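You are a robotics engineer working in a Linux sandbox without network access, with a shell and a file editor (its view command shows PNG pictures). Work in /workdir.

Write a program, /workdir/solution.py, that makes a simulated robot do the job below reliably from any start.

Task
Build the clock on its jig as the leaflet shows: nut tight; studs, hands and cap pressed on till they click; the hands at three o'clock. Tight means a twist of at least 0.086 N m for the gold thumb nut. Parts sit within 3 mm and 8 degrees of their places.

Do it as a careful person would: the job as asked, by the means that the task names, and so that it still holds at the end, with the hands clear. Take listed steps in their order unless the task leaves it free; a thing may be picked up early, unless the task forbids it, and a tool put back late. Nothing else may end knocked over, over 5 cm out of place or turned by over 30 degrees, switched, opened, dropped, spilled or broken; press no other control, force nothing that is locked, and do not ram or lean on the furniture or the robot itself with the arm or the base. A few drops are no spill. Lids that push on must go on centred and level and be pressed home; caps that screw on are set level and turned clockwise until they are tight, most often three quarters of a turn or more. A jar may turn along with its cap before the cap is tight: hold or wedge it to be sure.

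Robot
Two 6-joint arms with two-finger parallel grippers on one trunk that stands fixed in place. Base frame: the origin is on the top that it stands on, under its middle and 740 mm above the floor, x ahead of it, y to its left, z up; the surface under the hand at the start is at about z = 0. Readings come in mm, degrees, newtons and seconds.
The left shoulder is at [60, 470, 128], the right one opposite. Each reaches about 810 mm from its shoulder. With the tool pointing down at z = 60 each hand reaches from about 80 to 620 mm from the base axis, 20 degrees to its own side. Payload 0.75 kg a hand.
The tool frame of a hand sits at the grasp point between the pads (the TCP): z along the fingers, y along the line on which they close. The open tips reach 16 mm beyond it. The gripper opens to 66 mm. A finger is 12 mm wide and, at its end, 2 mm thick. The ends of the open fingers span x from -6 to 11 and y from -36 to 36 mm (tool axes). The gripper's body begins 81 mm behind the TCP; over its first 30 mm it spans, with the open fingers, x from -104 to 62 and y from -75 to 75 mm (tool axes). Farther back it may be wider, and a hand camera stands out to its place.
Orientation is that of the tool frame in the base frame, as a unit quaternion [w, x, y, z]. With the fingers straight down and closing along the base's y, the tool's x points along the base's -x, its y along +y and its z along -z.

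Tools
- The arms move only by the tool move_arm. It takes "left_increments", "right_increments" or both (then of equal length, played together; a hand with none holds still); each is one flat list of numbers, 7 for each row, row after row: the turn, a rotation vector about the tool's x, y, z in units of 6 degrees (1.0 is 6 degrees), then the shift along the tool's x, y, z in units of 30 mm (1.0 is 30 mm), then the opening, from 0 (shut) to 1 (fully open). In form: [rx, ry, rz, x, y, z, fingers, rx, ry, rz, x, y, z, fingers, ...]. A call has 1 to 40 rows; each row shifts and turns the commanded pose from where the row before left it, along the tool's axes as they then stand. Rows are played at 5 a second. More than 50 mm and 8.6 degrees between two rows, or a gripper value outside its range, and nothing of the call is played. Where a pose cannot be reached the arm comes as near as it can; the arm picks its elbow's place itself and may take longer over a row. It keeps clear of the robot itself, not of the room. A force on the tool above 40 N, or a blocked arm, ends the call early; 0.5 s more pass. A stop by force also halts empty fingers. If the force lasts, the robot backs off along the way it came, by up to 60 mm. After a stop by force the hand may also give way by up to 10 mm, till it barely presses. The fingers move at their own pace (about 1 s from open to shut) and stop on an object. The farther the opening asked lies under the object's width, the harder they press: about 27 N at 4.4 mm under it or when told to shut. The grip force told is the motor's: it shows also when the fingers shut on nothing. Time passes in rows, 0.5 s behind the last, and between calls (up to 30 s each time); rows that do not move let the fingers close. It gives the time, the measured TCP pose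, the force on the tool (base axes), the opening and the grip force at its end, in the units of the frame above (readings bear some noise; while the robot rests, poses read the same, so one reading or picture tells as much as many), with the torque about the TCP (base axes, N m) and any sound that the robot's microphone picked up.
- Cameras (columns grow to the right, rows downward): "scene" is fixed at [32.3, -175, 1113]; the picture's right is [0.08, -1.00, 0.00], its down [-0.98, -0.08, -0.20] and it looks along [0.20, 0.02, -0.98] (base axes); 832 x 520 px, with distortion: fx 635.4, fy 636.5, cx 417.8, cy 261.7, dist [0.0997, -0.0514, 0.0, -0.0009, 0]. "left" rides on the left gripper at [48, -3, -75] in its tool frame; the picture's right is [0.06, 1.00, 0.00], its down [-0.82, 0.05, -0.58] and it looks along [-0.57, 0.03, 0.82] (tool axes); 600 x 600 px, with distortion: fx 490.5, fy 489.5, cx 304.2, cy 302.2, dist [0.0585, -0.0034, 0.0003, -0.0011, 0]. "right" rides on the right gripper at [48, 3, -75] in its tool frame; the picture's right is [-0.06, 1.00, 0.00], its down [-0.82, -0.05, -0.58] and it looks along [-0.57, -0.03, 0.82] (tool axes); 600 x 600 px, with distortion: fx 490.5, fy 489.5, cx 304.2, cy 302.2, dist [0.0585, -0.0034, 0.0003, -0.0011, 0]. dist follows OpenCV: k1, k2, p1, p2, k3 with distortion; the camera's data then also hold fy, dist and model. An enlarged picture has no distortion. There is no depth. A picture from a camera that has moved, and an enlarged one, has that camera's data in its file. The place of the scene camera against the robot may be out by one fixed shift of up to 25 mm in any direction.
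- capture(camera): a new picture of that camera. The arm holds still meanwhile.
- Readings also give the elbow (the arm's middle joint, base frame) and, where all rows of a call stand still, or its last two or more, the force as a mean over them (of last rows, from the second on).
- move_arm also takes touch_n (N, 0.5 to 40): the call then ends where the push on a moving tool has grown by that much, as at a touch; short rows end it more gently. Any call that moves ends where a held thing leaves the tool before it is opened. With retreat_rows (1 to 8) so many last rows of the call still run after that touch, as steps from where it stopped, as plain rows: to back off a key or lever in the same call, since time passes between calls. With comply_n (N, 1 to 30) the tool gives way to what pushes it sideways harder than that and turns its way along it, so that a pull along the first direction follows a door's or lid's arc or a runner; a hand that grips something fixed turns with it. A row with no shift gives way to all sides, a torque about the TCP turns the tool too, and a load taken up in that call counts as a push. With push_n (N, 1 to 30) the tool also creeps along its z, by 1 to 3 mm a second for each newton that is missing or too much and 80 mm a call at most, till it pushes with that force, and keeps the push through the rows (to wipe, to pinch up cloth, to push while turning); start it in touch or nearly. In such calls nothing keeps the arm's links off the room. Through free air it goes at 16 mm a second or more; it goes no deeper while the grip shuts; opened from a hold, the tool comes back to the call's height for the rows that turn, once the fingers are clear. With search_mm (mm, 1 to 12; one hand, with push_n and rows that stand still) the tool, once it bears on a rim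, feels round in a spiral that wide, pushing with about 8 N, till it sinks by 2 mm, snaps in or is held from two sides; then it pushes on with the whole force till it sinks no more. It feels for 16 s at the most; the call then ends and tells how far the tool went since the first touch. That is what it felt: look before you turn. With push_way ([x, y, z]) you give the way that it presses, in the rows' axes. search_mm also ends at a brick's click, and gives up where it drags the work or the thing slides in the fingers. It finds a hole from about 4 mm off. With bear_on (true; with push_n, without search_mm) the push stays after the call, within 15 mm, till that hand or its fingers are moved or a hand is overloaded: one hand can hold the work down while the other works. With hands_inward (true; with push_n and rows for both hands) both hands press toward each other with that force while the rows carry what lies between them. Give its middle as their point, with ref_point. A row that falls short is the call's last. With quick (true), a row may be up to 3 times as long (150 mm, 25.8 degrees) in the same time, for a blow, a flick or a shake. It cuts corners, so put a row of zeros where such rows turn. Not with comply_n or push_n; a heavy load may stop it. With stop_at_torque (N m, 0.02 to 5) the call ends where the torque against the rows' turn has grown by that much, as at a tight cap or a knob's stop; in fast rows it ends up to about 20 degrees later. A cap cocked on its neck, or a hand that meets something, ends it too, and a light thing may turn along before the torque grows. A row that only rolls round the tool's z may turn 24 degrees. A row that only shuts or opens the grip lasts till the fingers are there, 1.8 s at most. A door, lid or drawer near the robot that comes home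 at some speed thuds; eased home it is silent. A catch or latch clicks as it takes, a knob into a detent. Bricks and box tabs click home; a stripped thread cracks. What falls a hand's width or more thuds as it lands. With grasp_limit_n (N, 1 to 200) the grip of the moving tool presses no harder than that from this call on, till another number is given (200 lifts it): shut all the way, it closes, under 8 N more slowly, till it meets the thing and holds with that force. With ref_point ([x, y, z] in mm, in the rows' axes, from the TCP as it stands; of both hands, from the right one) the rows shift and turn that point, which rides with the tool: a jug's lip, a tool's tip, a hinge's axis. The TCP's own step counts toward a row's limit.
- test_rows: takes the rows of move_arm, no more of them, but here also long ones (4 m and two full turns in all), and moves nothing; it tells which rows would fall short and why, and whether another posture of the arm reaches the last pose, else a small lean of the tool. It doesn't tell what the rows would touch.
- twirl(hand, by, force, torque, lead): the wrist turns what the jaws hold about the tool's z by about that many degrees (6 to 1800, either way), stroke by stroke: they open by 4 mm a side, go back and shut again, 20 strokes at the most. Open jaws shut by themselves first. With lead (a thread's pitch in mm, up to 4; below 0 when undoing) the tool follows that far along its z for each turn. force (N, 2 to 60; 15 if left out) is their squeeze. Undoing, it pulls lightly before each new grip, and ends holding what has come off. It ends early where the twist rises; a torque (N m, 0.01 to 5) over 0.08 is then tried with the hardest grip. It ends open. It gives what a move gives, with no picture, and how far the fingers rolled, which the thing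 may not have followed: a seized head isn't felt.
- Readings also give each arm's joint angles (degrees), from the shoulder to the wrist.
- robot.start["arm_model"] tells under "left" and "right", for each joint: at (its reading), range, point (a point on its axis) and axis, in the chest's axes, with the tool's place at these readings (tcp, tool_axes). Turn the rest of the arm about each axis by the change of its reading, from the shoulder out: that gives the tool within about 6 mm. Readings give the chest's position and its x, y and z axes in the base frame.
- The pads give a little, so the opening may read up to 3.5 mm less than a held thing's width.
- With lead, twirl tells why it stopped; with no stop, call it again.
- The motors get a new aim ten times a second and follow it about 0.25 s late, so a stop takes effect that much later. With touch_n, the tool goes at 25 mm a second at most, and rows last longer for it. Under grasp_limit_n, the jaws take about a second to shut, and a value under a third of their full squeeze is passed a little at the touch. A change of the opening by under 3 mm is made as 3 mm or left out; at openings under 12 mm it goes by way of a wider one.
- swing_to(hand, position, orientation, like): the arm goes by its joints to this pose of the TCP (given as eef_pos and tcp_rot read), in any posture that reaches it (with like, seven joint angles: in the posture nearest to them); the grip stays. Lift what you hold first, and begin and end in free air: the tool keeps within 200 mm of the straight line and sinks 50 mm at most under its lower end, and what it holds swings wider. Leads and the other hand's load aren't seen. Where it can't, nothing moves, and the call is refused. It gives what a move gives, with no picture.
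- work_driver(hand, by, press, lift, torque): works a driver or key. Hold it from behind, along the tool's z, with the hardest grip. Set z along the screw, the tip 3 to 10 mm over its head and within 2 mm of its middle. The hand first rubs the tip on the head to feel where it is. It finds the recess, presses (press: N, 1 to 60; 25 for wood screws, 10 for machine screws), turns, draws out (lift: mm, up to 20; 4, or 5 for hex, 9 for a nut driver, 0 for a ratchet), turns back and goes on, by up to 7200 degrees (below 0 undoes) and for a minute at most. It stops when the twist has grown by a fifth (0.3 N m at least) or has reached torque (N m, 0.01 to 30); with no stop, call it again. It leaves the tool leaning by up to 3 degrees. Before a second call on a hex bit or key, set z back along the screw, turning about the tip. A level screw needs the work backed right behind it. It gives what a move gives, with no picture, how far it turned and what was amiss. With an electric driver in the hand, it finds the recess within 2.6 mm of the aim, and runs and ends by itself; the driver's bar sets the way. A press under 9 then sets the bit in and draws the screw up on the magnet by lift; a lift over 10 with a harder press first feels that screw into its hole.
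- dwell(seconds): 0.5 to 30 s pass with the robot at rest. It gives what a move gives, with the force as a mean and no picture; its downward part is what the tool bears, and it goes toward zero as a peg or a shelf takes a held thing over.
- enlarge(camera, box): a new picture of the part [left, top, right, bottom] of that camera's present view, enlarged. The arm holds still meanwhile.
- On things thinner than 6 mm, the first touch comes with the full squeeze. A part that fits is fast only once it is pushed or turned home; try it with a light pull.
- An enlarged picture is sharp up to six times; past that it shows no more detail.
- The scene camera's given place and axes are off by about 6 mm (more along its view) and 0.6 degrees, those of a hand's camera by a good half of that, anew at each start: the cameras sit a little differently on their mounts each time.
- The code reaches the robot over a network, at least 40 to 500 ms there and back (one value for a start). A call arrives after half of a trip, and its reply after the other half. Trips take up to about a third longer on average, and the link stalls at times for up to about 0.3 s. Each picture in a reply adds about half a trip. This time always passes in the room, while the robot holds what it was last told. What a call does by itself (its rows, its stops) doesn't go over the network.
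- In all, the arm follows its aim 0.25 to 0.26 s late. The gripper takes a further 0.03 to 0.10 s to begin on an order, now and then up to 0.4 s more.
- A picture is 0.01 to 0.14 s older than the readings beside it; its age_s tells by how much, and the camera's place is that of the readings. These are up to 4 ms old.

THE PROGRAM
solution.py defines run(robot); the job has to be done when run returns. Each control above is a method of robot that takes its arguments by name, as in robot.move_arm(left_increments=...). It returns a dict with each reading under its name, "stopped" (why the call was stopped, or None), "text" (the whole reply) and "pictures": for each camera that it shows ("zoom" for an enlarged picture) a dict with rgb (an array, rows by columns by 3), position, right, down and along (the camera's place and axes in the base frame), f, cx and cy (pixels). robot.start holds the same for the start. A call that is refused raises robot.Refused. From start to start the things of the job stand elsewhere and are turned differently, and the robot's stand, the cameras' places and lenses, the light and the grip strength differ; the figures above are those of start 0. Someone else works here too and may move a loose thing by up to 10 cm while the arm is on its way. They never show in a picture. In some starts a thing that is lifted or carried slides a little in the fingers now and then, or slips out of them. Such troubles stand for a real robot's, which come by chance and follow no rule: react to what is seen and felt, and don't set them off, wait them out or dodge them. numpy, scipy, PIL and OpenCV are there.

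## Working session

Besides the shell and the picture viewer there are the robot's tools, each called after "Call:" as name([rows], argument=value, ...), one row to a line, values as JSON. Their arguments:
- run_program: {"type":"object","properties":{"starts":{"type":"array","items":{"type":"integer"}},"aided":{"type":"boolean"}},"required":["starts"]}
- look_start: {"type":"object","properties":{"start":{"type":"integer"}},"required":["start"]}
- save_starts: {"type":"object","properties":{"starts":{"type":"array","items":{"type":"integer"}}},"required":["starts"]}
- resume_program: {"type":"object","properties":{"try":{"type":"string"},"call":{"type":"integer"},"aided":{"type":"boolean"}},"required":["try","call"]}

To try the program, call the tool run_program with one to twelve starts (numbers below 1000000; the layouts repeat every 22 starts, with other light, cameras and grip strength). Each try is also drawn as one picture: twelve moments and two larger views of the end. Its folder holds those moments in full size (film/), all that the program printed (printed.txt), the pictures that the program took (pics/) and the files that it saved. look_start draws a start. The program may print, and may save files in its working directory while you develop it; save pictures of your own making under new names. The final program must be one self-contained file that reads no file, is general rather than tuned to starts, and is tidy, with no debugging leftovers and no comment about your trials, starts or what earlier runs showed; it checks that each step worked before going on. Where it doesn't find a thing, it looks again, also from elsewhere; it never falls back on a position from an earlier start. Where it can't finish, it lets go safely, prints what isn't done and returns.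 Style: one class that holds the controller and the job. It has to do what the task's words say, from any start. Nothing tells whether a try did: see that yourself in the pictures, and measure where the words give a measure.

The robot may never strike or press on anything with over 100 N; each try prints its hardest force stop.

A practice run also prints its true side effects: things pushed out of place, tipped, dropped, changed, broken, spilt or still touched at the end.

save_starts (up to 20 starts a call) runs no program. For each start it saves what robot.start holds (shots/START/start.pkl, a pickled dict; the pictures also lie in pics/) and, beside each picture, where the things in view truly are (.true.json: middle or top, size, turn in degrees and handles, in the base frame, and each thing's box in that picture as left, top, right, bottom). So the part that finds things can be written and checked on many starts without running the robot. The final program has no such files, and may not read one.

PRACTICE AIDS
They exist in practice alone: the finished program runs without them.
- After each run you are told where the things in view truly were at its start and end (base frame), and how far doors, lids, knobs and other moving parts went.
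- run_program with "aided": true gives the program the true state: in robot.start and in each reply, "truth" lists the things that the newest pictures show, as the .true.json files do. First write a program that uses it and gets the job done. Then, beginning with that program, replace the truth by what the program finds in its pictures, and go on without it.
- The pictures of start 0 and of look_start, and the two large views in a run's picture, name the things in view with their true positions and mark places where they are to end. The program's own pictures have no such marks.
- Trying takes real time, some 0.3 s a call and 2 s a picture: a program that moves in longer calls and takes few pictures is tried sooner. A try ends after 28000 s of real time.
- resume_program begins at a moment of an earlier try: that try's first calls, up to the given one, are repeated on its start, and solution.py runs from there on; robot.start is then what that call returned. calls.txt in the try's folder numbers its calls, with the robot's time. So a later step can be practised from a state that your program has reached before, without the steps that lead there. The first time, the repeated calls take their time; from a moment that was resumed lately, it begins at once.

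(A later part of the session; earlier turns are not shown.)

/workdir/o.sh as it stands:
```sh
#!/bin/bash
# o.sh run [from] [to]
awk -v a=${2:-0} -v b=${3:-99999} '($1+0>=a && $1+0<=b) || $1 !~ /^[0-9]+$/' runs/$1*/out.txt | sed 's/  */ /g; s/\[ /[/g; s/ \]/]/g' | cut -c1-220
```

Call:
run_program(starts=[134,135,136,137,138,139,140,141,142,143,144,145], aided=true)

```text
start 134: the program ran to its end; ended at 220 s after 106 calls; force stops 0; side effects: none; picture: runs/047_start134/film.png
truly, at the start (base frame, mm): clock movement middle [524.0, 109.0, 30.0], turned -15.0 degrees; poured dial middle [208.0, -68.0, 43.0], turned -65.0 degrees; rubber washer middle [341.0, -339.0, 22.0], turned 96.0 degrees; steel washer middle [347.0, -393.0, 21.0], turned 96.0 degrees; gold thumb nut middle [353.0, -445.0, 16.0], turned 96.0 degrees; gold stud middle [259.0, -493.0, 14.0], turned 96.0 degrees; gold stud middle [299.0, -440.0, 14.0], turned 96.0 degrees; gold stud middle [203.0, -403.0, 14.0], turned 96.0 degrees; gold stud middle [208.0, -451.0, 14.0], turned 96.0 degrees; pearl stud middle [197.0, -355.0, 14.0], turned 96.0 degrees; pearl stud middle [248.0, -398.0, 14.0], turned 96.0 degrees; pearl stud middle [213.0, -498.0, 14.0], turned 96.0 degrees; pearl stud middle [289.0, -345.0, 14.0], turned 96.0 degrees; pearl stud middle [254.0, -446.0, 14.0], turned 96.0 degrees; pearl stud middle [305.0, -488.0, 14.0], turned 96.0 degrees; pearl stud middle [294.0, -393.0, 14.0], turned 96.0 degrees
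truly, at the end (base frame, mm): clock movement middle [610.0, 85.0, 30.0], turned 29.0 degrees; poured dial middle [208.0, -68.0, 43.0], turned -65.0 degrees; rubber washer middle [341.0, -339.0, 22.0], turned 96.0 degrees; steel washer middle [347.0, -393.0, 21.0], turned 96.0 degrees; gold thumb nut middle [353.0, -445.0, 16.0], turned 96.0 degrees; gold stud middle [259.0, -493.0, 14.0], turned 96.0 degrees; gold stud middle [299.0, -440.0, 14.0], turned 96.0 degrees; gold stud middle [203.0, -403.0, 14.0], turned 96.0 degrees; gold stud middle [208.0, -451.0, 14.0], turned 96.0 degrees; pearl stud middle [197.0, -355.0, 14.0], turned 96.0 degrees; pearl stud middle [248.0, -398.0, 14.0], turned 96.0 degrees; pearl stud middle [213.0, -498.0, 14.0], turned 96.0 degrees; pearl stud middle [289.0, -345.0, 14.0], turned 96.0 degrees; pearl stud middle [254.0, -446.0, 14.0], turned 96.0 degrees; pearl stud middle [305.0, -488.0, 14.0], turned 96.0 degrees; pearl stud middle [294.0, -393.0, 14.0], turned 96.0 degrees
movement: it is not where it was
tilted []
movement: it is not where it was
tilted []
movement: it is not where it was
tilted []
movement: it is not where it was
tilted []
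movement: it is not where it was
tilted []
movement: it is not where it was
Stopped: the movement could not be fitted. Not done: movement, rubber washer, dial, steel washer, nut, gold stud, pearl stud, hour hand, minute hand, cap.

start 135: the program ran to its end; ended at 238 s after 150 calls; force stops 0; side effects: none; picture: runs/047_start135/film.png
truly, at the start (base frame, mm): clock movement middle [423.0, 90.0, 30.0], turned -31.0 degrees; poured dial middle [201.0, -24.0, 43.0], turned -85.0 degrees; rubber washer middle [335.0, -353.0, 22.0], turned 95.0 degrees; steel washer middle [340.0, -407.0, 21.0], turned 95.0 degrees; gold thumb nut middle [344.0, -458.0, 16.0], turned 95.0 degrees; gold stud middle [249.0, -505.0, 14.0], turned 95.0 degrees; gold stud middle [291.0, -453.0, 14.0], turned 95.0 degrees; gold stud middle [195.0, -414.0, 14.0], turned 95.0 degrees; gold stud middle [199.0, -462.0, 14.0], turned 95.0 degrees; pearl stud middle [190.0, -366.0, 14.0], turned 95.0 degrees; pearl stud middle [240.0, -410.0, 14.0], turned 95.0 degrees; pearl stud middle [203.0, -509.0, 14.0], turned 95.0 degrees; pearl stud middle [282.0, -358.0, 14.0], turned 95.0 degrees; pearl stud middle [245.0, -457.0, 14.0], turned 95.0 degrees; pearl stud middle [295.0, -501.0, 14.0], turned 95.0 degrees; pearl stud middle [286.0, -406.0, 14.0], turned 95.0 degrees
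truly, at the end (base frame, mm): clock movement middle [311.0, -185.0, 56.0], turned -90.0 degrees; poured dial middle [200.0, -20.0, 43.0], turned -84.0 degrees; rubber washer middle [334.0, -353.0, 22.0], turned 93.0 degrees; steel washer middle [340.0, -407.0, 21.0], turned 95.0 degrees; gold thumb nut middle [344.0, -458.0, 16.0], turned 95.0 degrees; gold stud middle [249.0, -505.0, 14.0], turned 95.0 degrees; gold stud middle [291.0, -453.0, 14.0], turned 95.0 degrees; gold stud middle [195.0, -414.0, 14.0], turned 95.0 degrees; gold stud middle [199.0, -462.0, 14.0], turned 95.0 degrees; pearl stud middle [190.0, -366.0, 14.0], turned 95.0 degrees; pearl stud middle [240.0, -410.0, 14.0], turned 95.0 degrees; pearl stud middle [203.0, -509.0, 14.0], turned 95.0 degrees; pearl stud middle [282.0, -358.0, 14.0], turned 95.0 degrees; pearl stud middle [245.0, -457.0, 14.0], turned 95.0 degrees; pearl stud middle [295.0, -501.0, 14.0], turned 95.0 degrees; pearl stud middle [286.0, -406.0, 14.0], turned 95.0 degrees
DROP ('rubber washer', 0.3) 79 [ 335. -355.   81.]
rubber washer: it slipped out of the fingers
tilted []
rubber washer: it is not where it was
tilted []
rubber washer: it is not where it was
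tilted []
rubber washer: it is not where it was
tilted []
rubber washer: the fingers missed it
tilted []
rubber washer: the fingers missed it
Stopped: the rubber washer could not be fitted. Not done: rubber washer, dial, steel washer, nut, gold stud, pearl stud, hour hand, minute hand, cap.

start 136: the program ran to its end; ended at 599 s after 331 calls; force stops 0; side effects: none; picture: runs/047_start136/film.png
truly, at the start (base frame, mm): clock movement middle [499.0, 105.0, 30.0], turned 22.0 degrees; poured dial middle [288.0, -10.0, 43.0], turned -46.0 degrees; rubber washer middle [358.0, -366.0, 22.0], turned 83.0 degrees; steel washer middle [351.0, -419.0, 21.0], turned 83.0 degrees; gold thumb nut middle [345.0, -471.0, 16.0], turned 83.0 degrees; gold stud middle [242.0, -497.0, 14.0], turned 83.0 degrees; gold stud middle [294.0, -455.0, 14.0], turned 83.0 degrees; gold stud middle [208.0, -396.0, 14.0], turned 83.0 degrees; gold stud middle [202.0, -443.0, 14.0], turned 83.0 degrees; pearl stud middle [214.0, -348.0, 14.0], turned 83.0 degrees; pearl stud middle [254.0, -401.0, 14.0], turned 83.0 degrees; pearl stud middle [197.0, -491.0, 14.0], turned 83.0 degrees; pearl stud middle [305.0, -359.0, 14.0], turned 83.0 degrees; pearl stud middle [248.0, -449.0, 14.0], turned 83.0 degrees; pearl stud middle [288.0, -502.0, 14.0], turned 83.0 degrees; pearl stud middle [300.0, -407.0, 14.0], turned 83.0 degrees
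truly, at the end (base frame, mm): clock movement middle [361.0, -185.0, 57.0], turned -91.0 degrees; poured dial middle [348.0, -185.0, 49.0], turned -91.0 degrees; steel washer middle [348.0, -185.0, 53.0], turned 119.0 degrees; gold thumb nut middle [348.0, -185.0, 59.0], turned 86.0 degrees; gold stud middle [242.0, -497.0, 14.0], turned 83.0 degrees; gold stud middle [294.0, -455.0, 14.0], turned 83.0 degrees; gold stud middle [208.0, -396.0, 14.0], turned 83.0 degrees; pearl stud middle [214.0, -348.0, 14.0], turned 83.0 degrees; pearl stud middle [254.0, -401.0, 14.0], turned 83.0 degrees; pearl stud middle [306.0, -359.0, 14.0], turned 83.0 degrees; pearl stud middle [248.0, -449.0, 14.0], turned 83.0 degrees; pearl stud middle [288.0, -502.0, 14.0], turned 83.0 degrees; pearl stud middle [300.0, -407.0, 14.0], turned 83.0 degrees; pearl stud middle [260.0, -354.0, 14.0], turned 83.0 degrees; short hour hand middle [411.0, -391.0, 15.0], turned -97.0 degrees; long minute hand middle [428.0, -492.0, 15.0], turned -7.0 degrees
DROP ('steel washer', 0.5) 151 [ 366. -359.  108.]
steel washer: it slipped out of the fingers
tilted []
KeyError('stop') ['attempt']

start 137: the program ran to its end; ended at 642 s after 348 calls; force stops 0; side effects: none; picture: runs/047_start137/film.png
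truly, at the start (base frame, mm): clock movement middle [544.0, 72.0, 30.0], turned -26.0 degrees; poured dial middle [214.0, -8.0, 43.0], turned -55.0 degrees; rubber washer middle [388.0, -357.0, 22.0], turned 88.0 degrees; steel washer middle [386.0, -411.0, 21.0], turned 88.0 degrees; gold thumb nut middle [384.0, -463.0, 16.0], turned 88.0 degrees; gold stud middle [284.0, -497.0, 14.0], turned 88.0 degrees; gold stud middle [331.0, -451.0, 14.0], turned 88.0 degrees; gold stud middle [241.0, -399.0, 14.0], turned 88.0 degrees; gold stud middle [239.0, -447.0, 14.0], turned 88.0 degrees; pearl stud middle [243.0, -351.0, 14.0], turned 88.0 degrees; pearl stud middle [287.0, -401.0, 14.0], turned 88.0 degrees; pearl stud middle [238.0, -495.0, 14.0], turned 88.0 degrees; pearl stud middle [335.0, -355.0, 14.0], turned 88.0 degrees; pearl stud middle [285.0, -449.0, 14.0], turned 88.0 degrees; pearl stud middle [330.0, -499.0, 14.0], turned 88.0 degrees; pearl stud middle [333.0, -403.0, 14.0], turned 88.0 degrees
truly, at the end (base frame, mm): clock movement middle [361.0, -185.0, 57.0], turned -90.0 degrees; poured dial middle [348.0, -184.0, 49.0], turned -91.0 degrees; rubber washer middle [348.0, -185.0, 44.0], turned 115.0 degrees; steel washer middle [348.0, -185.0, 53.0], turned 118.0 degrees; gold thumb nut middle [348.0, -185.0, 59.0], turned 100.0 degrees; gold stud middle [284.0, -497.0, 14.0], turned 88.0 degrees; gold stud middle [415.0, -185.0, 55.0], turned 175.0 degrees; gold stud middle [241.0, -399.0, 14.0], turned 88.0 degrees; gold stud middle [239.0, -447.0, 14.0], turned 88.0 degrees; pearl stud middle [243.0, -351.0, 14.0], turned 88.0 degrees; pearl stud middle [287.0, -401.0, 14.0], turned 88.0 degrees; pearl stud middle [238.0, -495.0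, 14.0], turned 88.0 degrees; pearl stud middle [335.0, -355.0, 14.0], turned 88.0 degrees; pearl stud middle [285.0, -449.0, 14.0], turned 88.0 degrees; pearl stud middle [330.0, -499.0, 14.0], turned 88.0 degrees; pearl stud middle [333.0, -403.0, 14.0], turned 88.0 degrees
DROP ('nut', 0.3) 176 [ 394. -459.  105.]
nut: it slipped out of the fingers
tilted []
KeyError('stop') ['attempt']

start 138: the program ran to its end; ended at 670 s after 429 calls; force stops 0; side effects: none; picture: runs/047_start138/film.png
truly, at the start (base frame, mm): clock movement middle [434.0, 100.0, 30.0], turned 31.0 degrees; poured dial middle [197.0, 11.0, 43.0], turned -86.0 degrees; rubber washer middle [354.0, -340.0, 22.0], turned 84.0 degrees; steel washer middle [348.0, -394.0, 21.0], turned 84.0 degrees; gold thumb nut middle [342.0, -446.0, 16.0], turned 84.0 degrees; gold stud middle [240.0, -472.0, 14.0], turned 84.0 degrees; gold stud middle [291.0, -430.0, 14.0], turned 84.0 degrees; gold stud middle [205.0, -372.0, 14.0], turned 84.0 degrees; gold stud middle [199.0, -419.0, 14.0], turned 84.0 degrees; pearl stud middle [210.0, -324.0, 14.0], turned 84.0 degrees; pearl stud middle [250.0, -377.0, 14.0], turned 84.0 degrees; pearl stud middle [194.0, -467.0, 14.0], turned 84.0 degrees; pearl stud middle [301.0, -334.0, 14.0], turned 84.0 degrees; pearl stud middle [245.0, -425.0, 14.0], turned 84.0 degrees; pearl stud middle [285.0, -477.0, 14.0], turned 84.0 degrees; pearl stud middle [296.0, -382.0, 14.0], turned 84.0 degrees
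truly, at the end (base frame, mm): clock movement middle [311.0, -185.0, 57.0], turned -90.0 degrees; poured dial middle [298.0, -185.0, 49.0], turned -90.0 degrees; steel washer middle [298.0, -185.0, 53.0], turned 118.0 degrees; gold thumb nut middle [298.0, -185.0, 59.0], turned 99.0 degrees; gold stud middle [239.0, -472.0, 14.0], turned 84.0 degrees; gold stud middle [365.0, -186.0, 61.0], turned -162.0 degrees; gold stud middle [204.0, -372.0, 14.0], turned 84.0 degrees; gold stud middle [199.0, -420.0, 14.0], turned 84.0 degrees; pearl stud middle [210.0, -324.0, 14.0], turned 84.0 degrees; pearl stud middle [250.0, -377.0, 14.0], turned 84.0 degrees; pearl stud middle [194.0, -467.0, 14.0], turned 84.0 degrees; pearl stud middle [301.0, -335.0, 14.0], turned 84.0 degrees; pearl stud middle [245.0, -425.0, 14.0], turned 84.0 degrees; pearl stud middle [285.0, -478.0, 14.0], turned 84.0 degrees; pearl stud middle [296.0, -382.0, 14.0], turned 84.0 degrees; pearl stud middle [255.0, -329.0, 14.0], turned 84.0 degrees
DROP ('gold stud', 0.15) 309 [ 293. -428.   85.]
gold stud: it slipped out of the fingers
tilted [('gold stud', [359.0, -439.0, 20.0], 180)]
gold stud: it did not click
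tilted [('gold stud', [365.0, -186.0, 61.0], 180)]
gold stud: it did not click
tilted [('gold stud', [365.0, -186.0, 61.0], 180)]
gold stud: it did not click
tilted [('gold stud', [365.0, -186.0, 61.0], 180)]
gold stud: it did not click
tilted [('gold stud', [365.0, -186.0, 61.0], 180)]
gold stud: it did not click
Stopped: the gold stud could not be fitted. Not done: gold stud, pearl stud, hour hand, minute hand, cap.

start 139: the program ran to its end; ended at 1255 s after 775 calls; force stops 0; side effects: none; picture: runs/047_start139/film.png
truly, at the start (base frame, mm): clock movement middle [448.0, 36.0, 30.0], turned -2.0 degrees; poured dial middle [280.0, 27.0, 43.0], turned -81.0 degrees; rubber washer middle [341.0, -327.0, 22.0], turned 91.0 degrees; steel washer middle [342.0, -381.0, 21.0], turned 91.0 degrees; gold thumb nut middle [344.0, -433.0, 16.0], turned 91.0 degrees; gold stud middle [246.0, -474.0, 14.0], turned 91.0 degrees; gold stud middle [290.0, -424.0, 14.0], turned 91.0 degrees; gold stud middle [197.0, -379.0, 14.0], turned 91.0 degrees; gold stud middle [198.0, -427.0, 14.0], turned 91.0 degrees; pearl stud middle [196.0, -331.0, 14.0], turned 91.0 degrees; pearl stud middle [243.0, -378.0, 14.0], turned 91.0 degrees; pearl stud middle [200.0, -475.0, 14.0], turned 91.0 degrees; pearl stud middle [288.0, -328.0, 14.0], turned 91.0 degrees; pearl stud middle [244.0, -426.0, 14.0], turned 91.0 degrees; pearl stud middle [292.0, -472.0, 14.0], turned 91.0 degrees; pearl stud middle [289.0, -376.0, 14.0], turned 91.0 degrees
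truly, at the end (base frame, mm): clock movement middle [361.0, -185.0, 57.0], turned -90.0 degrees; poured dial middle [347.0, -186.0, 49.0], turned -90.0 degrees; steel washer middle [348.0, -185.0, 53.0], turned 118.0 degrees; gold thumb nut middle [348.0, -185.0, 59.0], turned 102.0 degrees; gold stud middle [246.0, -473.0, 14.0], turned 91.0 degrees; gold stud middle [416.0, -195.0, 60.0], turned -168.0 degrees; gold stud middle [197.0, -379.0, 14.0], turned 91.0 degrees; gold stud middle [198.0, -427.0, 14.0], turned 91.0 degrees; pearl stud middle [196.0, -331.0, 14.0], turned 91.0 degrees; pearl stud middle [243.0, -377.0, 14.0], turned 91.0 degrees; pearl stud middle [200.0, -475.0, 14.0], turned 91.0 degrees; pearl stud middle [288.0, -328.0, 14.0], turned 91.0 degrees; pearl stud middle [244.0, -425.0, 14.0], turned 91.0 degrees; pearl stud middle [292.0, -472.0, 14.0], turned 91.0 degrees; pearl stud middle [289.0, -376.0, 14.0], turned 91.0 degrees; pearl stud middle [242.0, -330.0, 14.0], turned 91.0 degrees
DROP ('gold stud', 0.5) 320 [ 370. -332.  121.]
gold stud: it slipped out of the fingers
tilted []
gold stud: it doesn't go on
tilted []
gold stud: it doesn't go on
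tilted []
gold stud: it doesn't go on
tilted []
gold stud: it doesn't go on
tilted []
gold stud: it did not stay in its place
Stopped: the gold stud could not be fitted. Not done: gold stud, pearl stud, hour hand, minute hand, cap.

start 140: the program ran to its end; ended at 829 s after 550 calls; force stops 56, the hardest at 56 N; side effects: clock stud1 on the floor; clock stud2 on the floor; clock stud7 on the floor; picture: runs/047_start140/film.png
truly, at the start (base frame, mm): clock movement middle [407.0, 14.0, 30.0], turned -19.0 degrees; poured dial middle [190.0, 42.0, 43.0], turned -72.0 degrees; rubber washer middle [351.0, -326.0, 22.0], turned 92.0 degrees; steel washer middle [353.0, -380.0, 21.0], turned 92.0 degrees; gold thumb nut middle [355.0, -432.0, 16.0], turned 92.0 degrees; gold stud middle [257.0, -473.0, 14.0], turned 92.0 degrees; gold stud middle [301.0, -423.0, 14.0], turned 92.0 degrees; gold stud middle [208.0, -379.0, 14.0], turned 92.0 degrees; gold stud middle [209.0, -427.0, 14.0], turned 92.0 degrees; pearl stud middle [206.0, -331.0, 14.0], turned 92.0 degrees; pearl stud middle [254.0, -377.0, 14.0], turned 92.0 degrees; pearl stud middle [211.0, -475.0, 14.0], turned 92.0 degrees; pearl stud middle [298.0, -327.0, 14.0], turned 92.0 degrees; pearl stud middle [255.0, -425.0, 14.0], turned 92.0 degrees; pearl stud middle [303.0, -471.0, 14.0], turned 92.0 degrees; pearl stud middle [300.0, -375.0, 14.0], turned 92.0 degrees
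truly, at the end (base frame, mm): clock movement middle [311.0, -184.0, 57.0], turned -90.0 degrees; poured dial middle [297.0, -185.0, 49.0], turned -90.0 degrees; steel washer middle [297.0, -185.0, 53.0], turned 108.0 degrees; gold thumb nut middle [298.0, -184.0, 59.0], turned 86.0 degrees; gold stud middle [364.0, -185.0, 55.0], turned -179.0 degrees; gold stud middle [230.0, -185.0, 55.0], turned 123.0 degrees; gold stud middle [297.0, -118.0, 55.0], turned 56.0 degrees; pearl stud middle [302.0, -249.0, 81.0], turned 109.0 degrees; pearl stud middle [328.0, -538.0, 7.0], turned 64.0 degrees; pearl stud middle [328.0, -416.0, 9.0], turned -18.0 degrees; pearl stud middle [327.0, -484.0, 7.0], turned -51.0 degrees; short hour hand middle [428.0, -377.0, 14.0], turned -76.0 degrees; long minute hand middle [458.0, -360.0, 18.0], turned 18.0 degrees; black end cap middle [402.0, -434.0, 6.0], turned 22.0 degrees; blue tile middle [298.0, 370.0, 5.0], turned 88.0 degrees; teal tile middle [213.0, 370.0, 5.0], turned -180.0 degrees
DROP ('pearl stud', 0.15) 413 [ 306. -327.   63.]
pearl stud: it slipped out of the fingers
tilted []
pearl stud: it slipped out of the fingers
Stopped: the mat was not found. Not done: pearl stud, hour hand, minute hand, cap.

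start 141: the program ran to its end; ended at 1062 s after 618 calls; force stops 11, the hardest at 46 N; side effects: none; picture: runs/047_start141/film.png
truly, at the start (base frame, mm): clock movement middle [446.0, 34.0, 30.0], turned 21.0 degrees; poured dial middle [214.0, -21.0, 43.0], turned -59.0 degrees; rubber washer middle [410.0, -365.0, 22.0], turned 76.0 degrees; steel washer middle [397.0, -417.0, 21.0], turned 76.0 degrees; gold thumb nut middle [384.0, -467.0, 16.0], turned 76.0 degrees; gold stud middle [279.0, -480.0, 14.0], turned 76.0 degrees; gold stud middle [335.0, -445.0, 14.0], turned 76.0 degrees; gold stud middle [258.0, -376.0, 14.0], turned 76.0 degrees; gold stud middle [246.0, -422.0, 14.0], turned 76.0 degrees; pearl stud middle [270.0, -329.0, 14.0], turned 76.0 degrees; pearl stud middle [302.0, -387.0, 14.0], turned 76.0 degrees; pearl stud middle [234.0, -469.0, 14.0], turned 76.0 degrees; pearl stud middle [359.0, -352.0, 14.0], turned 76.0 degrees; pearl stud middle [291.0, -433.0, 14.0], turned 76.0 degrees; pearl stud middle [323.0, -491.0, 14.0], turned 76.0 degrees; pearl stud middle [347.0, -398.0, 14.0], turned 76.0 degrees
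truly, at the end (base frame, mm): clock movement middle [361.0, -184.0, 57.0], turned -90.0 degrees; poured dial middle [348.0, -184.0, 49.0], turned -90.0 degrees; steel washer middle [348.0, -184.0, 53.0], turned 115.0 degrees; gold thumb nut middle [348.0, -184.0, 59.0], turned 85.0 degrees; gold stud middle [348.0, -251.0, 55.0], turned 111.0 degrees; gold stud middle [415.0, -184.0, 55.0], turned -177.0 degrees; gold stud middle [281.0, -183.0, 55.0], turned 104.0 degrees; gold stud middle [348.0, -117.0, 55.0], turned 5.0 degrees; pearl stud middle [288.0, -285.0, 59.0], turned 55.0 degrees; pearl stud middle [298.0, -350.0, 46.0], turned 54.0 degrees; pearl stud middle [207.0, -398.0, 21.0], turned 52.0 degrees; pearl stud middle [399.0, -243.0, 59.0], turned -172.0 degrees; pearl stud middle [271.0, -387.0, 33.0], turned 53.0 degrees; pearl stud middle [281.0, -452.0, 21.0], turned 54.0 degrees; pearl stud middle [335.0, -377.0, 46.0], turned 54.0 degrees; pearl stud middle [325.0, -312.0, 59.0], turned 54.0 degrees
movement: it is not where it was
tilted []
DROP ('pearl stud', 0.8) 450 [ 399. -245.  106.]
pearl stud: it slipped out of the fingers
tilted []
pearl stud: it is not where it was
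tilted []
pearl stud: it doesn't go on
Stopped: the mat was not found. Not done: pearl stud, hour hand, minute hand, cap.

start 142: the program ran to its end; ended at 742 s after 404 calls; force stops 3, the hardest at 48 N; side effects: none; picture: runs/047_start142/film.png
truly, at the start (base frame, mm): clock movement middle [408.0, 87.0, 30.0], turned 7.0 degrees; poured dial middle [241.0, 14.0, 43.0], turned -66.0 degrees; rubber washer middle [335.0, -316.0, 22.0], turned 88.0 degrees; steel washer middle [333.0, -370.0, 21.0], turned 88.0 degrees; gold thumb nut middle [331.0, -422.0, 16.0], turned 88.0 degrees; gold stud middle [231.0, -457.0, 14.0], turned 88.0 degrees; gold stud middle [278.0, -410.0, 14.0], turned 88.0 degrees; gold stud middle [188.0, -359.0, 14.0], turned 88.0 degrees; gold stud middle [186.0, -407.0, 14.0], turned 88.0 degrees; pearl stud middle [190.0, -311.0, 14.0], turned 88.0 degrees; pearl stud middle [234.0, -361.0, 14.0], turned 88.0 degrees; pearl stud middle [185.0, -455.0, 14.0], turned 88.0 degrees; pearl stud middle [282.0, -315.0, 14.0], turned 88.0 degrees; pearl stud middle [232.0, -409.0, 14.0], turned 88.0 degrees; pearl stud middle [277.0, -458.0, 14.0], turned 88.0 degrees; pearl stud middle [280.0, -363.0, 14.0], turned 88.0 degrees
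truly, at the end (base frame, mm): clock movement middle [311.0, -185.0, 57.0], turned -90.0 degrees; poured dial middle [297.0, -185.0, 49.0], turned -90.0 degrees; steel washer middle [298.0, -185.0, 53.0], turned 118.0 degrees; gold thumb nut middle [298.0, -185.0, 59.0], turned 97.0 degrees; gold stud middle [231.0, -457.0, 14.0], turned 88.0 degrees; gold stud middle [364.0, -207.0, 61.0], turned 159.0 degrees; gold stud middle [188.0, -359.0, 14.0], turned 88.0 degrees; gold stud middle [186.0, -407.0, 14.0], turned 88.0 degrees; pearl stud middle [190.0, -311.0, 14.0], turned 88.0 degrees; pearl stud middle [234.0, -361.0, 14.0], turned 88.0 degrees; pearl stud middle [185.0, -455.0, 14.0], turned 88.0 degrees; pearl stud middle [282.0, -315.0, 14.0], turned 88.0 degrees; pearl stud middle [232.0, -409.0, 14.0], turned 88.0 degrees; pearl stud middle [277.0, -458.0, 14.0], turned 88.0 degrees; pearl stud middle [280.0, -363.0, 14.0], turned 88.0 degrees; pearl stud middle [236.0, -313.0, 14.0], turned 88.0 degrees
DROP ('gold stud', 0.85) 348 [ 362. -202.  111.]
gold stud: it slipped out of the fingers
tilted []
gold stud: it is not where it was
tilted []
gold stud: it is not where it was
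tilted []
Stopped: the right arm was stopped on its way. Not done: gold stud, pearl stud, hour hand, minute hand, cap.

start 143: the program ran to its end; ended at 331 s after 200 calls; force stops 0; side effects: none; picture: runs/047_start143/film.png
truly, at the start (base frame, mm): clock movement middle [432.0, 55.0, 30.0], turned -33.0 degrees; poured dial middle [198.0, -64.0, 43.0], turned -75.0 degrees; rubber washer middle [339.0, -352.0, 22.0], turned 99.0 degrees; steel washer middle [348.0, -406.0, 21.0], turned 99.0 degrees; gold thumb nut middle [356.0, -457.0, 16.0], turned 99.0 degrees; gold stud middle [264.0, -510.0, 14.0], turned 99.0 degrees; gold stud middle [302.0, -456.0, 14.0], turned 99.0 degrees; gold stud middle [204.0, -423.0, 14.0], turned 99.0 degrees; gold stud middle [211.0, -470.0, 14.0], turned 99.0 degrees; pearl stud middle [196.0, -376.0, 14.0], turned 99.0 degrees; pearl stud middle [249.0, -416.0, 14.0], turned 99.0 degrees; pearl stud middle [219.0, -518.0, 14.0], turned 99.0 degrees; pearl stud middle [287.0, -361.0, 14.0], turned 99.0 degrees; pearl stud middle [257.0, -463.0, 14.0], turned 99.0 degrees; pearl stud middle [310.0, -503.0, 14.0], turned 99.0 degrees; pearl stud middle [294.0, -408.0, 14.0], turned 99.0 degrees
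truly, at the end (base frame, mm): clock movement middle [360.0, -185.0, 56.0], turned -90.0 degrees; poured dial middle [347.0, -185.0, 49.0], turned -90.0 degrees; steel washer middle [347.0, -185.0, 53.0], turned 117.0 degrees; gold thumb nut middle [370.0, -250.0, 57.0], turned 118.0 degrees; gold stud middle [264.0, -510.0, 14.0], turned 99.0 degrees; gold stud middle [302.0, -456.0, 14.0], turned 99.0 degrees; gold stud middle [204.0, -423.0, 14.0], turned 99.0 degrees; gold stud middle [211.0, -470.0, 14.0], turned 99.0 degrees; pearl stud middle [196.0, -376.0, 14.0], turned 99.0 degrees; pearl stud middle [249.0, -416.0, 14.0], turned 99.0 degrees; pearl stud middle [219.0, -518.0, 14.0], turned 99.0 degrees; pearl stud middle [287.0, -361.0, 14.0], turned 99.0 degrees; pearl stud middle [257.0, -463.0, 14.0], turned 99.0 degrees; pearl stud middle [310.0, -503.0, 14.0], turned 99.0 degrees; pearl stud middle [294.0, -408.0, 14.0], turned 99.0 degrees; pearl stud middle [241.0, -368.0, 14.0], turned 99.0 degrees
DROP ('nut', 0.8) 169 [ 376. -248.  107.]
nut: it slipped out of the fingers
tilted []
Stopped: the nut was not found. Not done: nut, gold stud, pearl stud, hour hand, minute hand, cap.

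start 144: the program ran to its end; ended at 336 s after 221 calls; force stops 38, the hardest at 62 N; side effects: none; picture: runs/047_start144/film.png
truly, at the start (base frame, mm): clock movement middle [477.0, 77.0, 30.0], turned -18.0 degrees; poured dial middle [242.0, 70.0, 43.0], turned -74.0 degrees; rubber washer middle [345.0, -361.0, 22.0], turned 90.0 degrees; steel washer middle [344.0, -415.0, 21.0], turned 90.0 degrees; gold thumb nut middle [344.0, -467.0, 16.0], turned 90.0 degrees; gold stud middle [245.0, -505.0, 14.0], turned 90.0 degrees; gold stud middle [291.0, -457.0, 14.0], turned 90.0 degrees; gold stud middle [199.0, -409.0, 14.0], turned 90.0 degrees; gold stud middle [199.0, -457.0, 14.0], turned 90.0 degrees; pearl stud middle [200.0, -361.0, 14.0], turned 90.0 degrees; pearl stud middle [245.0, -409.0, 14.0], turned 90.0 degrees; pearl stud middle [199.0, -505.0, 14.0], turned 90.0 degrees; pearl stud middle [292.0, -361.0, 14.0], turned 90.0 degrees; pearl stud middle [245.0, -457.0, 14.0], turned 90.0 degrees; pearl stud middle [291.0, -505.0, 14.0], turned 90.0 degrees; pearl stud middle [291.0, -409.0, 14.0], turned 90.0 degrees
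truly, at the end (base frame, mm): clock movement middle [311.0, -185.0, 56.0], turned -90.0 degrees; poured dial middle [242.0, 70.0, 43.0], turned -74.0 degrees; rubber washer middle [279.0, -243.0, 11.0], turned -43.0 degrees; steel washer middle [344.0, -416.0, 21.0], turned 90.0 degrees; gold thumb nut middle [344.0, -468.0, 16.0], turned 90.0 degrees; gold stud middle [245.0, -505.0, 14.0], turned 90.0 degrees; gold stud middle [291.0, -457.0, 14.0], turned 90.0 degrees; gold stud middle [199.0, -409.0, 14.0], turned 90.0 degrees; gold stud middle [199.0, -457.0, 14.0], turned 90.0 degrees; pearl stud middle [200.0, -361.0, 14.0], turned 90.0 degrees; pearl stud middle [245.0, -409.0, 14.0], turned 90.0 degrees; pearl stud middle [199.0, -505.0, 14.0], turned 90.0 degrees; pearl stud middle [292.0, -361.0, 14.0], turned 90.0 degrees; pearl stud middle [245.0, -457.0, 14.0], turned 90.0 degrees; pearl stud middle [291.0, -505.0, 14.0], turned 90.0 degrees; pearl stud middle [291.0, -409.0, 14.0], turned 90.0 degrees
DROP ('rubber washer', 0.75) 84 [ 327. -252.  104.]
rubber washer: it slipped out of the fingers
tilted []
rubber washer: the fingers missed it
tilted []
rubber washer: the fingers missed it
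tilted []
rubber washer: the fingers missed it
tilted []
rubber washer: the fingers missed it
tilted []
rubber washer: the fingers missed it
Stopped: the rubber washer could not be fitted. Not done: rubber washer, dial, steel washer, nut, gold stud, pearl stud, hour hand, minute hand, cap.

start 145: the program ran to its end; ended at 1045 s after 583 calls; force stops 61, the hardest at 49 N; side effects: none; picture: runs/047_start145/film.png
truly, at the start (base frame, mm): clock movement middle [495.0, 90.0, 30.0], turned -10.0 degrees; poured dial middle [202.0, -60.0, 43.0], turned -36.0 degrees; rubber washer middle [420.0, -335.0, 22.0], turned 89.0 degrees; steel washer middle [418.0, -389.0, 21.0], turned 89.0 degrees; gold thumb nut middle [417.0, -441.0, 16.0], turned 89.0 degrees; gold stud middle [317.0, -477.0, 14.0], turned 89.0 degrees; gold stud middle [364.0, -430.0, 14.0], turned 89.0 degrees; gold stud middle [274.0, -380.0, 14.0], turned 89.0 degrees; gold stud middle [272.0, -428.0, 14.0], turned 89.0 degrees; pearl stud middle [275.0, -332.0, 14.0], turned 89.0 degrees; pearl stud middle [320.0, -381.0, 14.0], turned 89.0 degrees; pearl stud middle [271.0, -476.0, 14.0], turned 89.0 degrees; pearl stud middle [367.0, -334.0, 14.0], turned 89.0 degrees; pearl stud middle [318.0, -429.0, 14.0], turned 89.0 degrees; pearl stud middle [363.0, -478.0, 14.0], turned 89.0 degrees; pearl stud middle [366.0, -382.0, 14.0], turned 89.0 degrees
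truly, at the end (base frame, mm): clock movement middle [361.0, -185.0, 57.0], turned -90.0 degrees; poured dial middle [347.0, -185.0, 49.0], turned -90.0 degrees; steel washer middle [347.0, -185.0, 53.0], turned 116.0 degrees; gold thumb nut middle [348.0, -185.0, 59.0], turned 95.0 degrees; gold stud middle [347.0, -252.0, 55.0], turned 113.0 degrees; gold stud middle [414.0, -185.0, 55.0], turned 165.0 degrees; gold stud middle [280.0, -184.0, 55.0], turned 120.0 degrees; gold stud middle [347.0, -118.0, 55.0], turned 49.0 degrees; pearl stud middle [253.0, -500.0, 7.0], turned -51.0 degrees; pearl stud middle [408.0, -499.0, 9.0], turned -158.0 degrees; pearl stud middle [402.0, -455.0, 24.0], turned 132.0 degrees; pearl stud middle [398.0, -391.0, 41.0], turned 137.0 degrees; pearl stud middle [464.0, -392.0, 49.0], turned 134.0 degrees; pearl stud middle [323.0, -521.0, 7.0], turned -113.0 degrees; pearl stud middle [171.0, -349.0, 7.0], turned -24.0 degrees; teal tile middle [263.0, 370.0, 5.0], turned -180.0 degrees
DROP ('pearl stud', 0.45) 421 [ 383. -303.  108.]
pearl stud: it slipped out of the fingers
tilted [('pearl stud', [381.0, -279.0, 15.0], 90)]
pearl stud: it slipped out of the fingers
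Stopped: the mat was not found. Not done: pearl stud, hour hand, minute hand, cap.
```

```bash
cd /workdir && cp final_a.py solution.py; grep -n "MARK\|MISHAP" runs/047_start134/out.txt | head -6; ./o.sh 047_start134 40 62 | cut -c1-170
```

```text
37:45 MARK 1 cpu 46
41:47 MISHAP movement it is not where it was
42:47 MARK mishap47 cpu 49
54:58 MISHAP movement it is not where it was
55:58 MARK mishap58 cpu 58
66:69 MISHAP movement it is not where it was
40 see right dial True m0.84 n550 s0.9 [1.1 2.4 -0.4 -0.1 0.5 0.8] [203. -67.9 40.] y24.7 t0.0
41 94s play/travel r n8 tips [275.4 -131. 120.4] err [-1. -1.3 0.7] 0.3 F [-3 -8 -2] w 66.0
42 see right jig True m0.94 n178 s1.0 [1.5 0.7 0.5 -0.2 -0.1 -0.1] [345.2 -185.4 0.] y-0.1 t0.0
43 98s play/travel r n14 tips [328.5 -203.6 153.5] err [1.3 -0.1 -1.7] 0.1 F [6 7 1] w 66.0
44 see right jig True m0.72 n156 s1.0 [0.7 -0.4 0.8 0. -0.2 -0.] [345.6 -184.9 0.] y-0.0 t0.0
45 102s play/travel r n10 tips [418.6 -469.9 277.3] err [-1.3 -0.1 -2.6] 0.3 F [-3 0 -6] w 66.0
45 MARK 1 cpu 46
45 plan left 0 -45 11.184764775586615
46 107s play/travel l n12 tips [455.6 96.6 70.1] err [1. -0.9 -0.] 0.1 F [1 -2 5] w 66.0
47 see left movement False m0.22 n139 s6.2 [-20.1 21.3 22. -2.7 1.4 -1.8] [519.6 97.6 -1.7] y75.3 t0.0
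47 MISHAP movement it is not where it was
47 MARK mishap47 cpu 49
48 112s play/travel l n13 tips [303.8 378.3 189.9] err [3.8 -1.9 -0.1] 0.4 F [8 -3 1] w 66.0
49 113s play/travel r n2 tips [419.1 -469.9 279.6] err [-0.9 0.2 -0.4] 0.2 F [-1 0 -1] w 66.0
50 see scene dial True m0.98 n598 s0.4 [-0. -0.1 -0.6 -0. -0.1 0.] [205.2 -67.6 40.] y24.9 t0.0
51 see scene jig True m0.83 n235 s1.6 [0.4 -0. 4. 0.2 0.1 0.] [345.6 -184.9 -0.] y-0.1 t0.0
52 see scene mat True m0.93 n817 s0.9 [-0. -0. 0. 0. -0.1 0.] [316.8 -413.6 0.] y6.3 t0.0
53 see scene movement False m0.01 n141 s0.4 [-0.8 0. -0. 0. 0.1 0.2] [519.6 97.7 -1.7] y75.3 t0.0
54 see scene movement True m0.61 n139 s0.2 [0.9 2. 0. -0. 0. 0.1] [615.5 74.8 -0.] y29.5 t0.0
55 see scene movement True m0.71 n139 s1.7 [-0.9 0.2 5.6 -0.2 0.1 0.7] [615.7 75.2 -2.1] y28.8 t0.0
56 plan left -180 0 -4.830368810194781
57 130s play/travel l n22 tips [539.1 139.2 69.4] err [0.3 -0.4 -2.4] 0.3 F [-17 12 -4] w 66.0
58 see left movement False m0.00 n0 s0.0 [0. 0. 0. 0. 0. 0.] [615.7 75.2 -2.1] y118.8 t0.0
58 MISHAP movement it is not where it was
58 MARK mishap58 cpu 58
59 132s play/travel l n2 tips [531.3 144.6 103.3] err [0.4 -0.3 1.6] 0.0 F [5 -4 -3] w 66.0
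61 138s play/travel l n22 tips [301.3 378.8 190.4] err [1.3 -1.2 0.4] 0.1 F [6 -2 2] w 66.0
62 139s play/travel r n2 tips [419.9 -469.9 280.2] err [-0.1 0.1 0.2] 0.2 F [-3 0 -1] w 66.0
```

View /workdir/runs/047_start140/film.png

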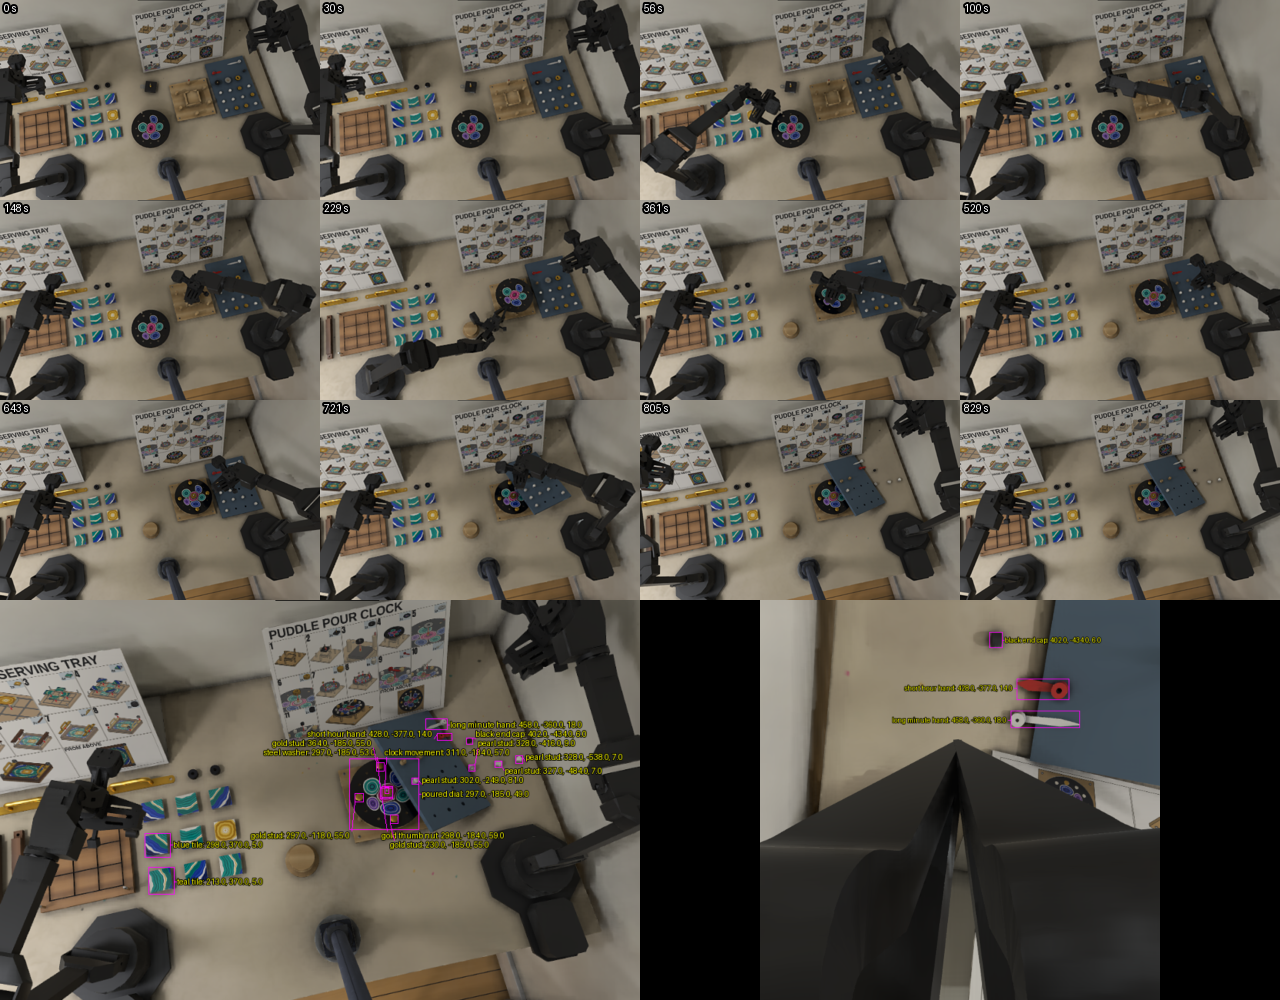

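```bash
cd /workdir && for s in 135 139 140 141 142 143 144 145; do echo == $s; n=$(grep "MARK mishap" runs/047_start$s/out.txt | grep -v "^47 " | head -1 | cut -d' ' -f1); awk -v n=$n '$1>=n' runs/047_start$s/out.txt | grep -E "MISHAP|found|seek| part |fingers 0|plan|scan|cand" | head -14 | cut -c1-130; done
```

```text
== 135
82 MISHAP rubber washer it slipped out of the fingers
91   candidate [ 339. -357.   11.] m1.00 s0.90
91 plan rubber washer [24.7  0.  23.1 51.1]
93   part m0.35 [ 0.   3.7  0.   0.  -0.  -0. ]
93 MISHAP rubber washer it is not where it was
100   candidate [ 339. -357.   11.] m1.00 s0.91
100   candidate [ 295. -458.   11.] m0.54 s0.51
100   candidate [ 339. -369.   11.] m0.54 s0.50
100   candidate [ 253. -276.    8.] m0.43 s0.47
100   candidate [ 339. -357.   11.] m1.00 s0.91
100   candidate [ 295. -458.   11.] m0.54 s0.51
100   candidate [ 339. -369.   11.] m0.54 s0.50
100   candidate [ 253. -276.    8.] m0.43 s0.47
101   candidate [ 339. -357.   11.] m1.00 s0.87
== 139
323 MISHAP gold stud it slipped out of the fingers
331   candidate [ 373. -334.   11.] m0.91 s0.69
331 plan gold stud [23.6  0.  20.5 98.5]
333   part m0.48 [-0.5  2.9  0.   0.   0.  -0. ]
335   part m0.50 [-0.   0.1  0.  -0.   0.  -0. ]
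338 fingers 0 -> 16.6 27.8
437 MISHAP gold stud it doesn't go on
442 plan gold stud [23.6  0.  21.  99. ]
444   part m0.53 [ 3.4  1.2  0.  -0.   0.  -0. ]
446   part m0.48 [ 0.  0.  0. -0.  0. -0.]
449 fingers 0 -> 16.6 27.5
538 MISHAP gold stud it doesn't go on
543 plan gold stud [23.6  0.  21.  99. ]
545   part m0.53 [ 3.   0.6  0.  -0.   0.  -0. ]
== 140
416 MISHAP pearl stud it slipped out of the fingers
424   candidate [ 360. -324.   11.] m1.00 s1.28
424 plan pearl stud [22.   0.  18.9 70.9]
426   part m0.98 [ 0. -0. -0.  0. -0.  0.]
428   part m1.00 [-0.  0. -0. -0. -0.  0.]
431 fingers 0 -> 12.4 33.0
532 MISHAP pearl stud it slipped out of the fingers
== 141
45 MISHAP movement it is not where it was
54 plan right 0 -20 23.0
62 fingers 0 -> 6.2 33.2
98 plan rubber washer [24.4  0.   9.  49. ]
100   part m1.00 [-0.1 -0.  -0.   0.   0.   0. ]
102   part m1.00 [-0.1  0.  -0.  -0.   0.   0. ]
105 fingers 0 -> 23.2 33.5
134 fingers 0 -> 5.2 33.0
161 plan steel washer [24.4  0.   9.  49. ]
165   part m0.98 [ 0.3 -0.1  0.  -0.   0.  -0. ]
167   part m0.89 [ 0.  0.  0.  0.  0. -0.]
170 fingers 0 -> 25.9 33.0
190 plan nut [24.6  0.   8.4 44.4]
192   part m0.78 [-0. -0.  0. -0. -0. -0.]
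== 142
351 MISHAP gold stud it slipped out of the fingers
359   candidate [ 408. -263.    0.] m0.89 s0.63
359 plan gold stud [ 22.5   0.  120.8 105.8]
361   part m0.00 [0. 0. 0. 0. 0. 0.]
361 MISHAP gold stud it is not where it was
367   candidate [ 408. -263.    0.] m0.88 s0.64
367   candidate [ 408. -263.    0.] m0.71 s0.33
367   candidate [ 540. -276.    0.] m0.41 s0.31
367   candidate [ 330. -368.   11.] m0.30 s0.41
367   candidate [ 408. -263.    0.] m0.85 s0.75
367   candidate [ 317. -201.   52.] m0.62 s0.41
367   candidate [ 330. -312.   11.] m0.44 s0.44
367   candidate [ 324. -358.   11.] m0.33 s0.44
368   candidate [ 408. -263.    0.] m0.89 s0.64
== 143
172 MISHAP nut it slipped out of the fingers
180   candidate [ 395. -266.    8.] m0.65 s0.50
180   candidate [ 377. -247.   52.] m0.67 s0.26
180   candidate [ 340. -351.   11.] m0.23 s0.28
180   candidate [ 352. -350.   11.] m0.21 s0.25
180   candidate [ 395. -266.    8.] m0.65 s0.50
180   candidate [ 377. -247.   52.] m0.67 s0.26
180   candidate [ 340. -351.   11.] m0.23 s0.28
180   candidate [ 352. -350.   11.] m0.21 s0.25
181   candidate [ 398. -269.    8.] m0.52 s0.50
181   candidate [ 379. -250.   52.] m0.52 s0.26
181   candidate [ 433. -116.    8.] m0.33 s0.26
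181   candidate [ 339. -351.   11.] m0.23 s0.28
181   candidate [ 398. -269.    8.] m0.52 s0.50
== 144
87 MISHAP rubber washer it slipped out of the fingers
96   candidate [ 284. -255.    8.] m0.90 s0.56
96 plan rubber washer [23.4  0.  68.7 48.7]
98   part m1.00 [-0.  -0.5 -0.  -0.   0.   0. ]
100   part m1.00 [-0.  -0.1 -0.  -0.   0.   0. ]
112 fingers 0 -> 0.0 22.8
113 MISHAP rubber washer the fingers missed it
121 plan rubber washer [23.4  0.  68.7 48.7]
123   part m1.00 [ 0.2  0.  -0.  -0.   0.   0. ]
125   part m1.00 [-0.2 -0.  -0.  -0.   0.   0. ]
137 fingers 0 -> 0.0 22.7
138 MISHAP rubber washer the fingers missed it
146 plan rubber washer [23.4  0.  68.7 48.7]
148   part m1.00 [ 0.1  0.1 -0.  -0.   0.   0. ]
== 145
424 MISHAP pearl stud it slipped out of the fingers
432   candidate [ 419. -388.   11.] m1.00 s1.30
432 plan pearl stud [21.   0.  17.8 72.8]
434   part m1.00 [-0. -0. -0.  0. -0.  0.]
436   part m1.00 [-0. -0. -0.  0. -0.  0.]
439 fingers 0 -> 12.5 29.9
562 MISHAP pearl stud it slipped out of the fingers
```

```bash
cd /workdir && n=$(grep "slipped out" runs/038_start57/out.txt | head -1 | cut -d' ' -f1); ./o.sh 038_start57 $((n-7)) $((n)) | cut -c1-150; echo; ls runs | cut -c1-3 | sort | uniq -c | tail -14 | tr -s ' \n' ' '; echo; cat runs/0{3,4}[0-9]_*/printed.txt | grep -v "^tilted\|DROP" | grep ": it\|: the" | sort | uniq -c | sort -rn | head -20
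```

```text
 File "solution.py", line 1780, in run
 main(self); mark(self, 'end')
 ~~~~^^^^^^
 File "solution.py", line 1794, in main
 self.build()
 ~~~~~~~~~~^^
 File "solution.py", line 1682, in build
 self.attempt(*step)
 ~~~~~~~~~~~~^^^^^^^
 File "solution.py", line 1752, in attempt
 _at(self, name, *a)
 ~~~^^^^^^^^^^^^^^^^
 File "solution.py", line 1676, in attempt
 self.take_stock()
 ~~~~~~~~~~~~~~~^^
 File "solution.py", line 1120, in take_stock
 self.park(arm)
 ~~~~~~~~~^^^^^
 File "solution.py", line 1138, in park
 self.travel(arm, self.aside(arm, ASIDES[0]))
 ~~~~~~~~~~~^^^^^^^^^^^^^^^^^^^^^^^^^^^^^^^^^
 File "solution.py", line 867, in travel
 if self.play(arm, rise + across + self.straight(arm, over, goal, across[-1], 0.5 * pace), opening, 0):
 ~~~~~~~~~^^^^^^^^^^^^^^^^^^^^^^^^^^^^^^^^^^^^^^^^^^^^^^^^^^^^^^^^^^^^^^^^^^^^^^^^^^^^^^^^^^^^^^^^^
 File "solution.py", line 1730, in g
 r = f(self, *a, **k); after(self, r, *a, **k); return r
 File "solution.py", line 784, in play
 self.check_grip(arm)
 ~~~~~~~~~~~~~~~^^^^^
 File "solution.py", line 796, in check_grip
 raise Mishap("it slipped out of the fingers")
<run_path>.Mishap: it slipped out of the fingers


 1 034 1 035 1 036 1 037 12 038 1 039 12 040 4 041 12 042 12 043 12 044 1 045 12 046 12 047 
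     16 movement: it is not where it was
      7 rubber washer: the fingers missed it
      7 movement: it doesn't lie in its nest
      6 nut: it is not where it was
      5 pearl stud: it slipped out of the fingers
      5 gold stud: it doesn't go on
      5 gold stud: it did not click
      5 cap: it is not where it was
      4 gold stud: it is not where it was
      3 rubber washer: it is not where it was
      3 gold stud: it slipped out of the fingers
      3 Stopped: the mat was not found. Not done: pearl stud, hour hand, minute hand, cap.
      2 rubber washer: it slipped out of the fingers
      2 nut: it slipped out of the fingers
      2 minute hand: it is not where it was
      2 dial: its notch is not on the pin
      2 cap: the fingers missed it
      2 cap: it did not stay in its place
      2 Stopped: the rubber washer could not be fitted. Not done: rubber washer, dial, steel washer, nut, gold stud, pearl stud, hour hand, minute hand, cap.
      2 Stopped: the movement could not be fitted. Not done: movement, rubber washer, dial, steel washer, nut, gold stud, pearl stud, hour hand, minute hand, cap.
```

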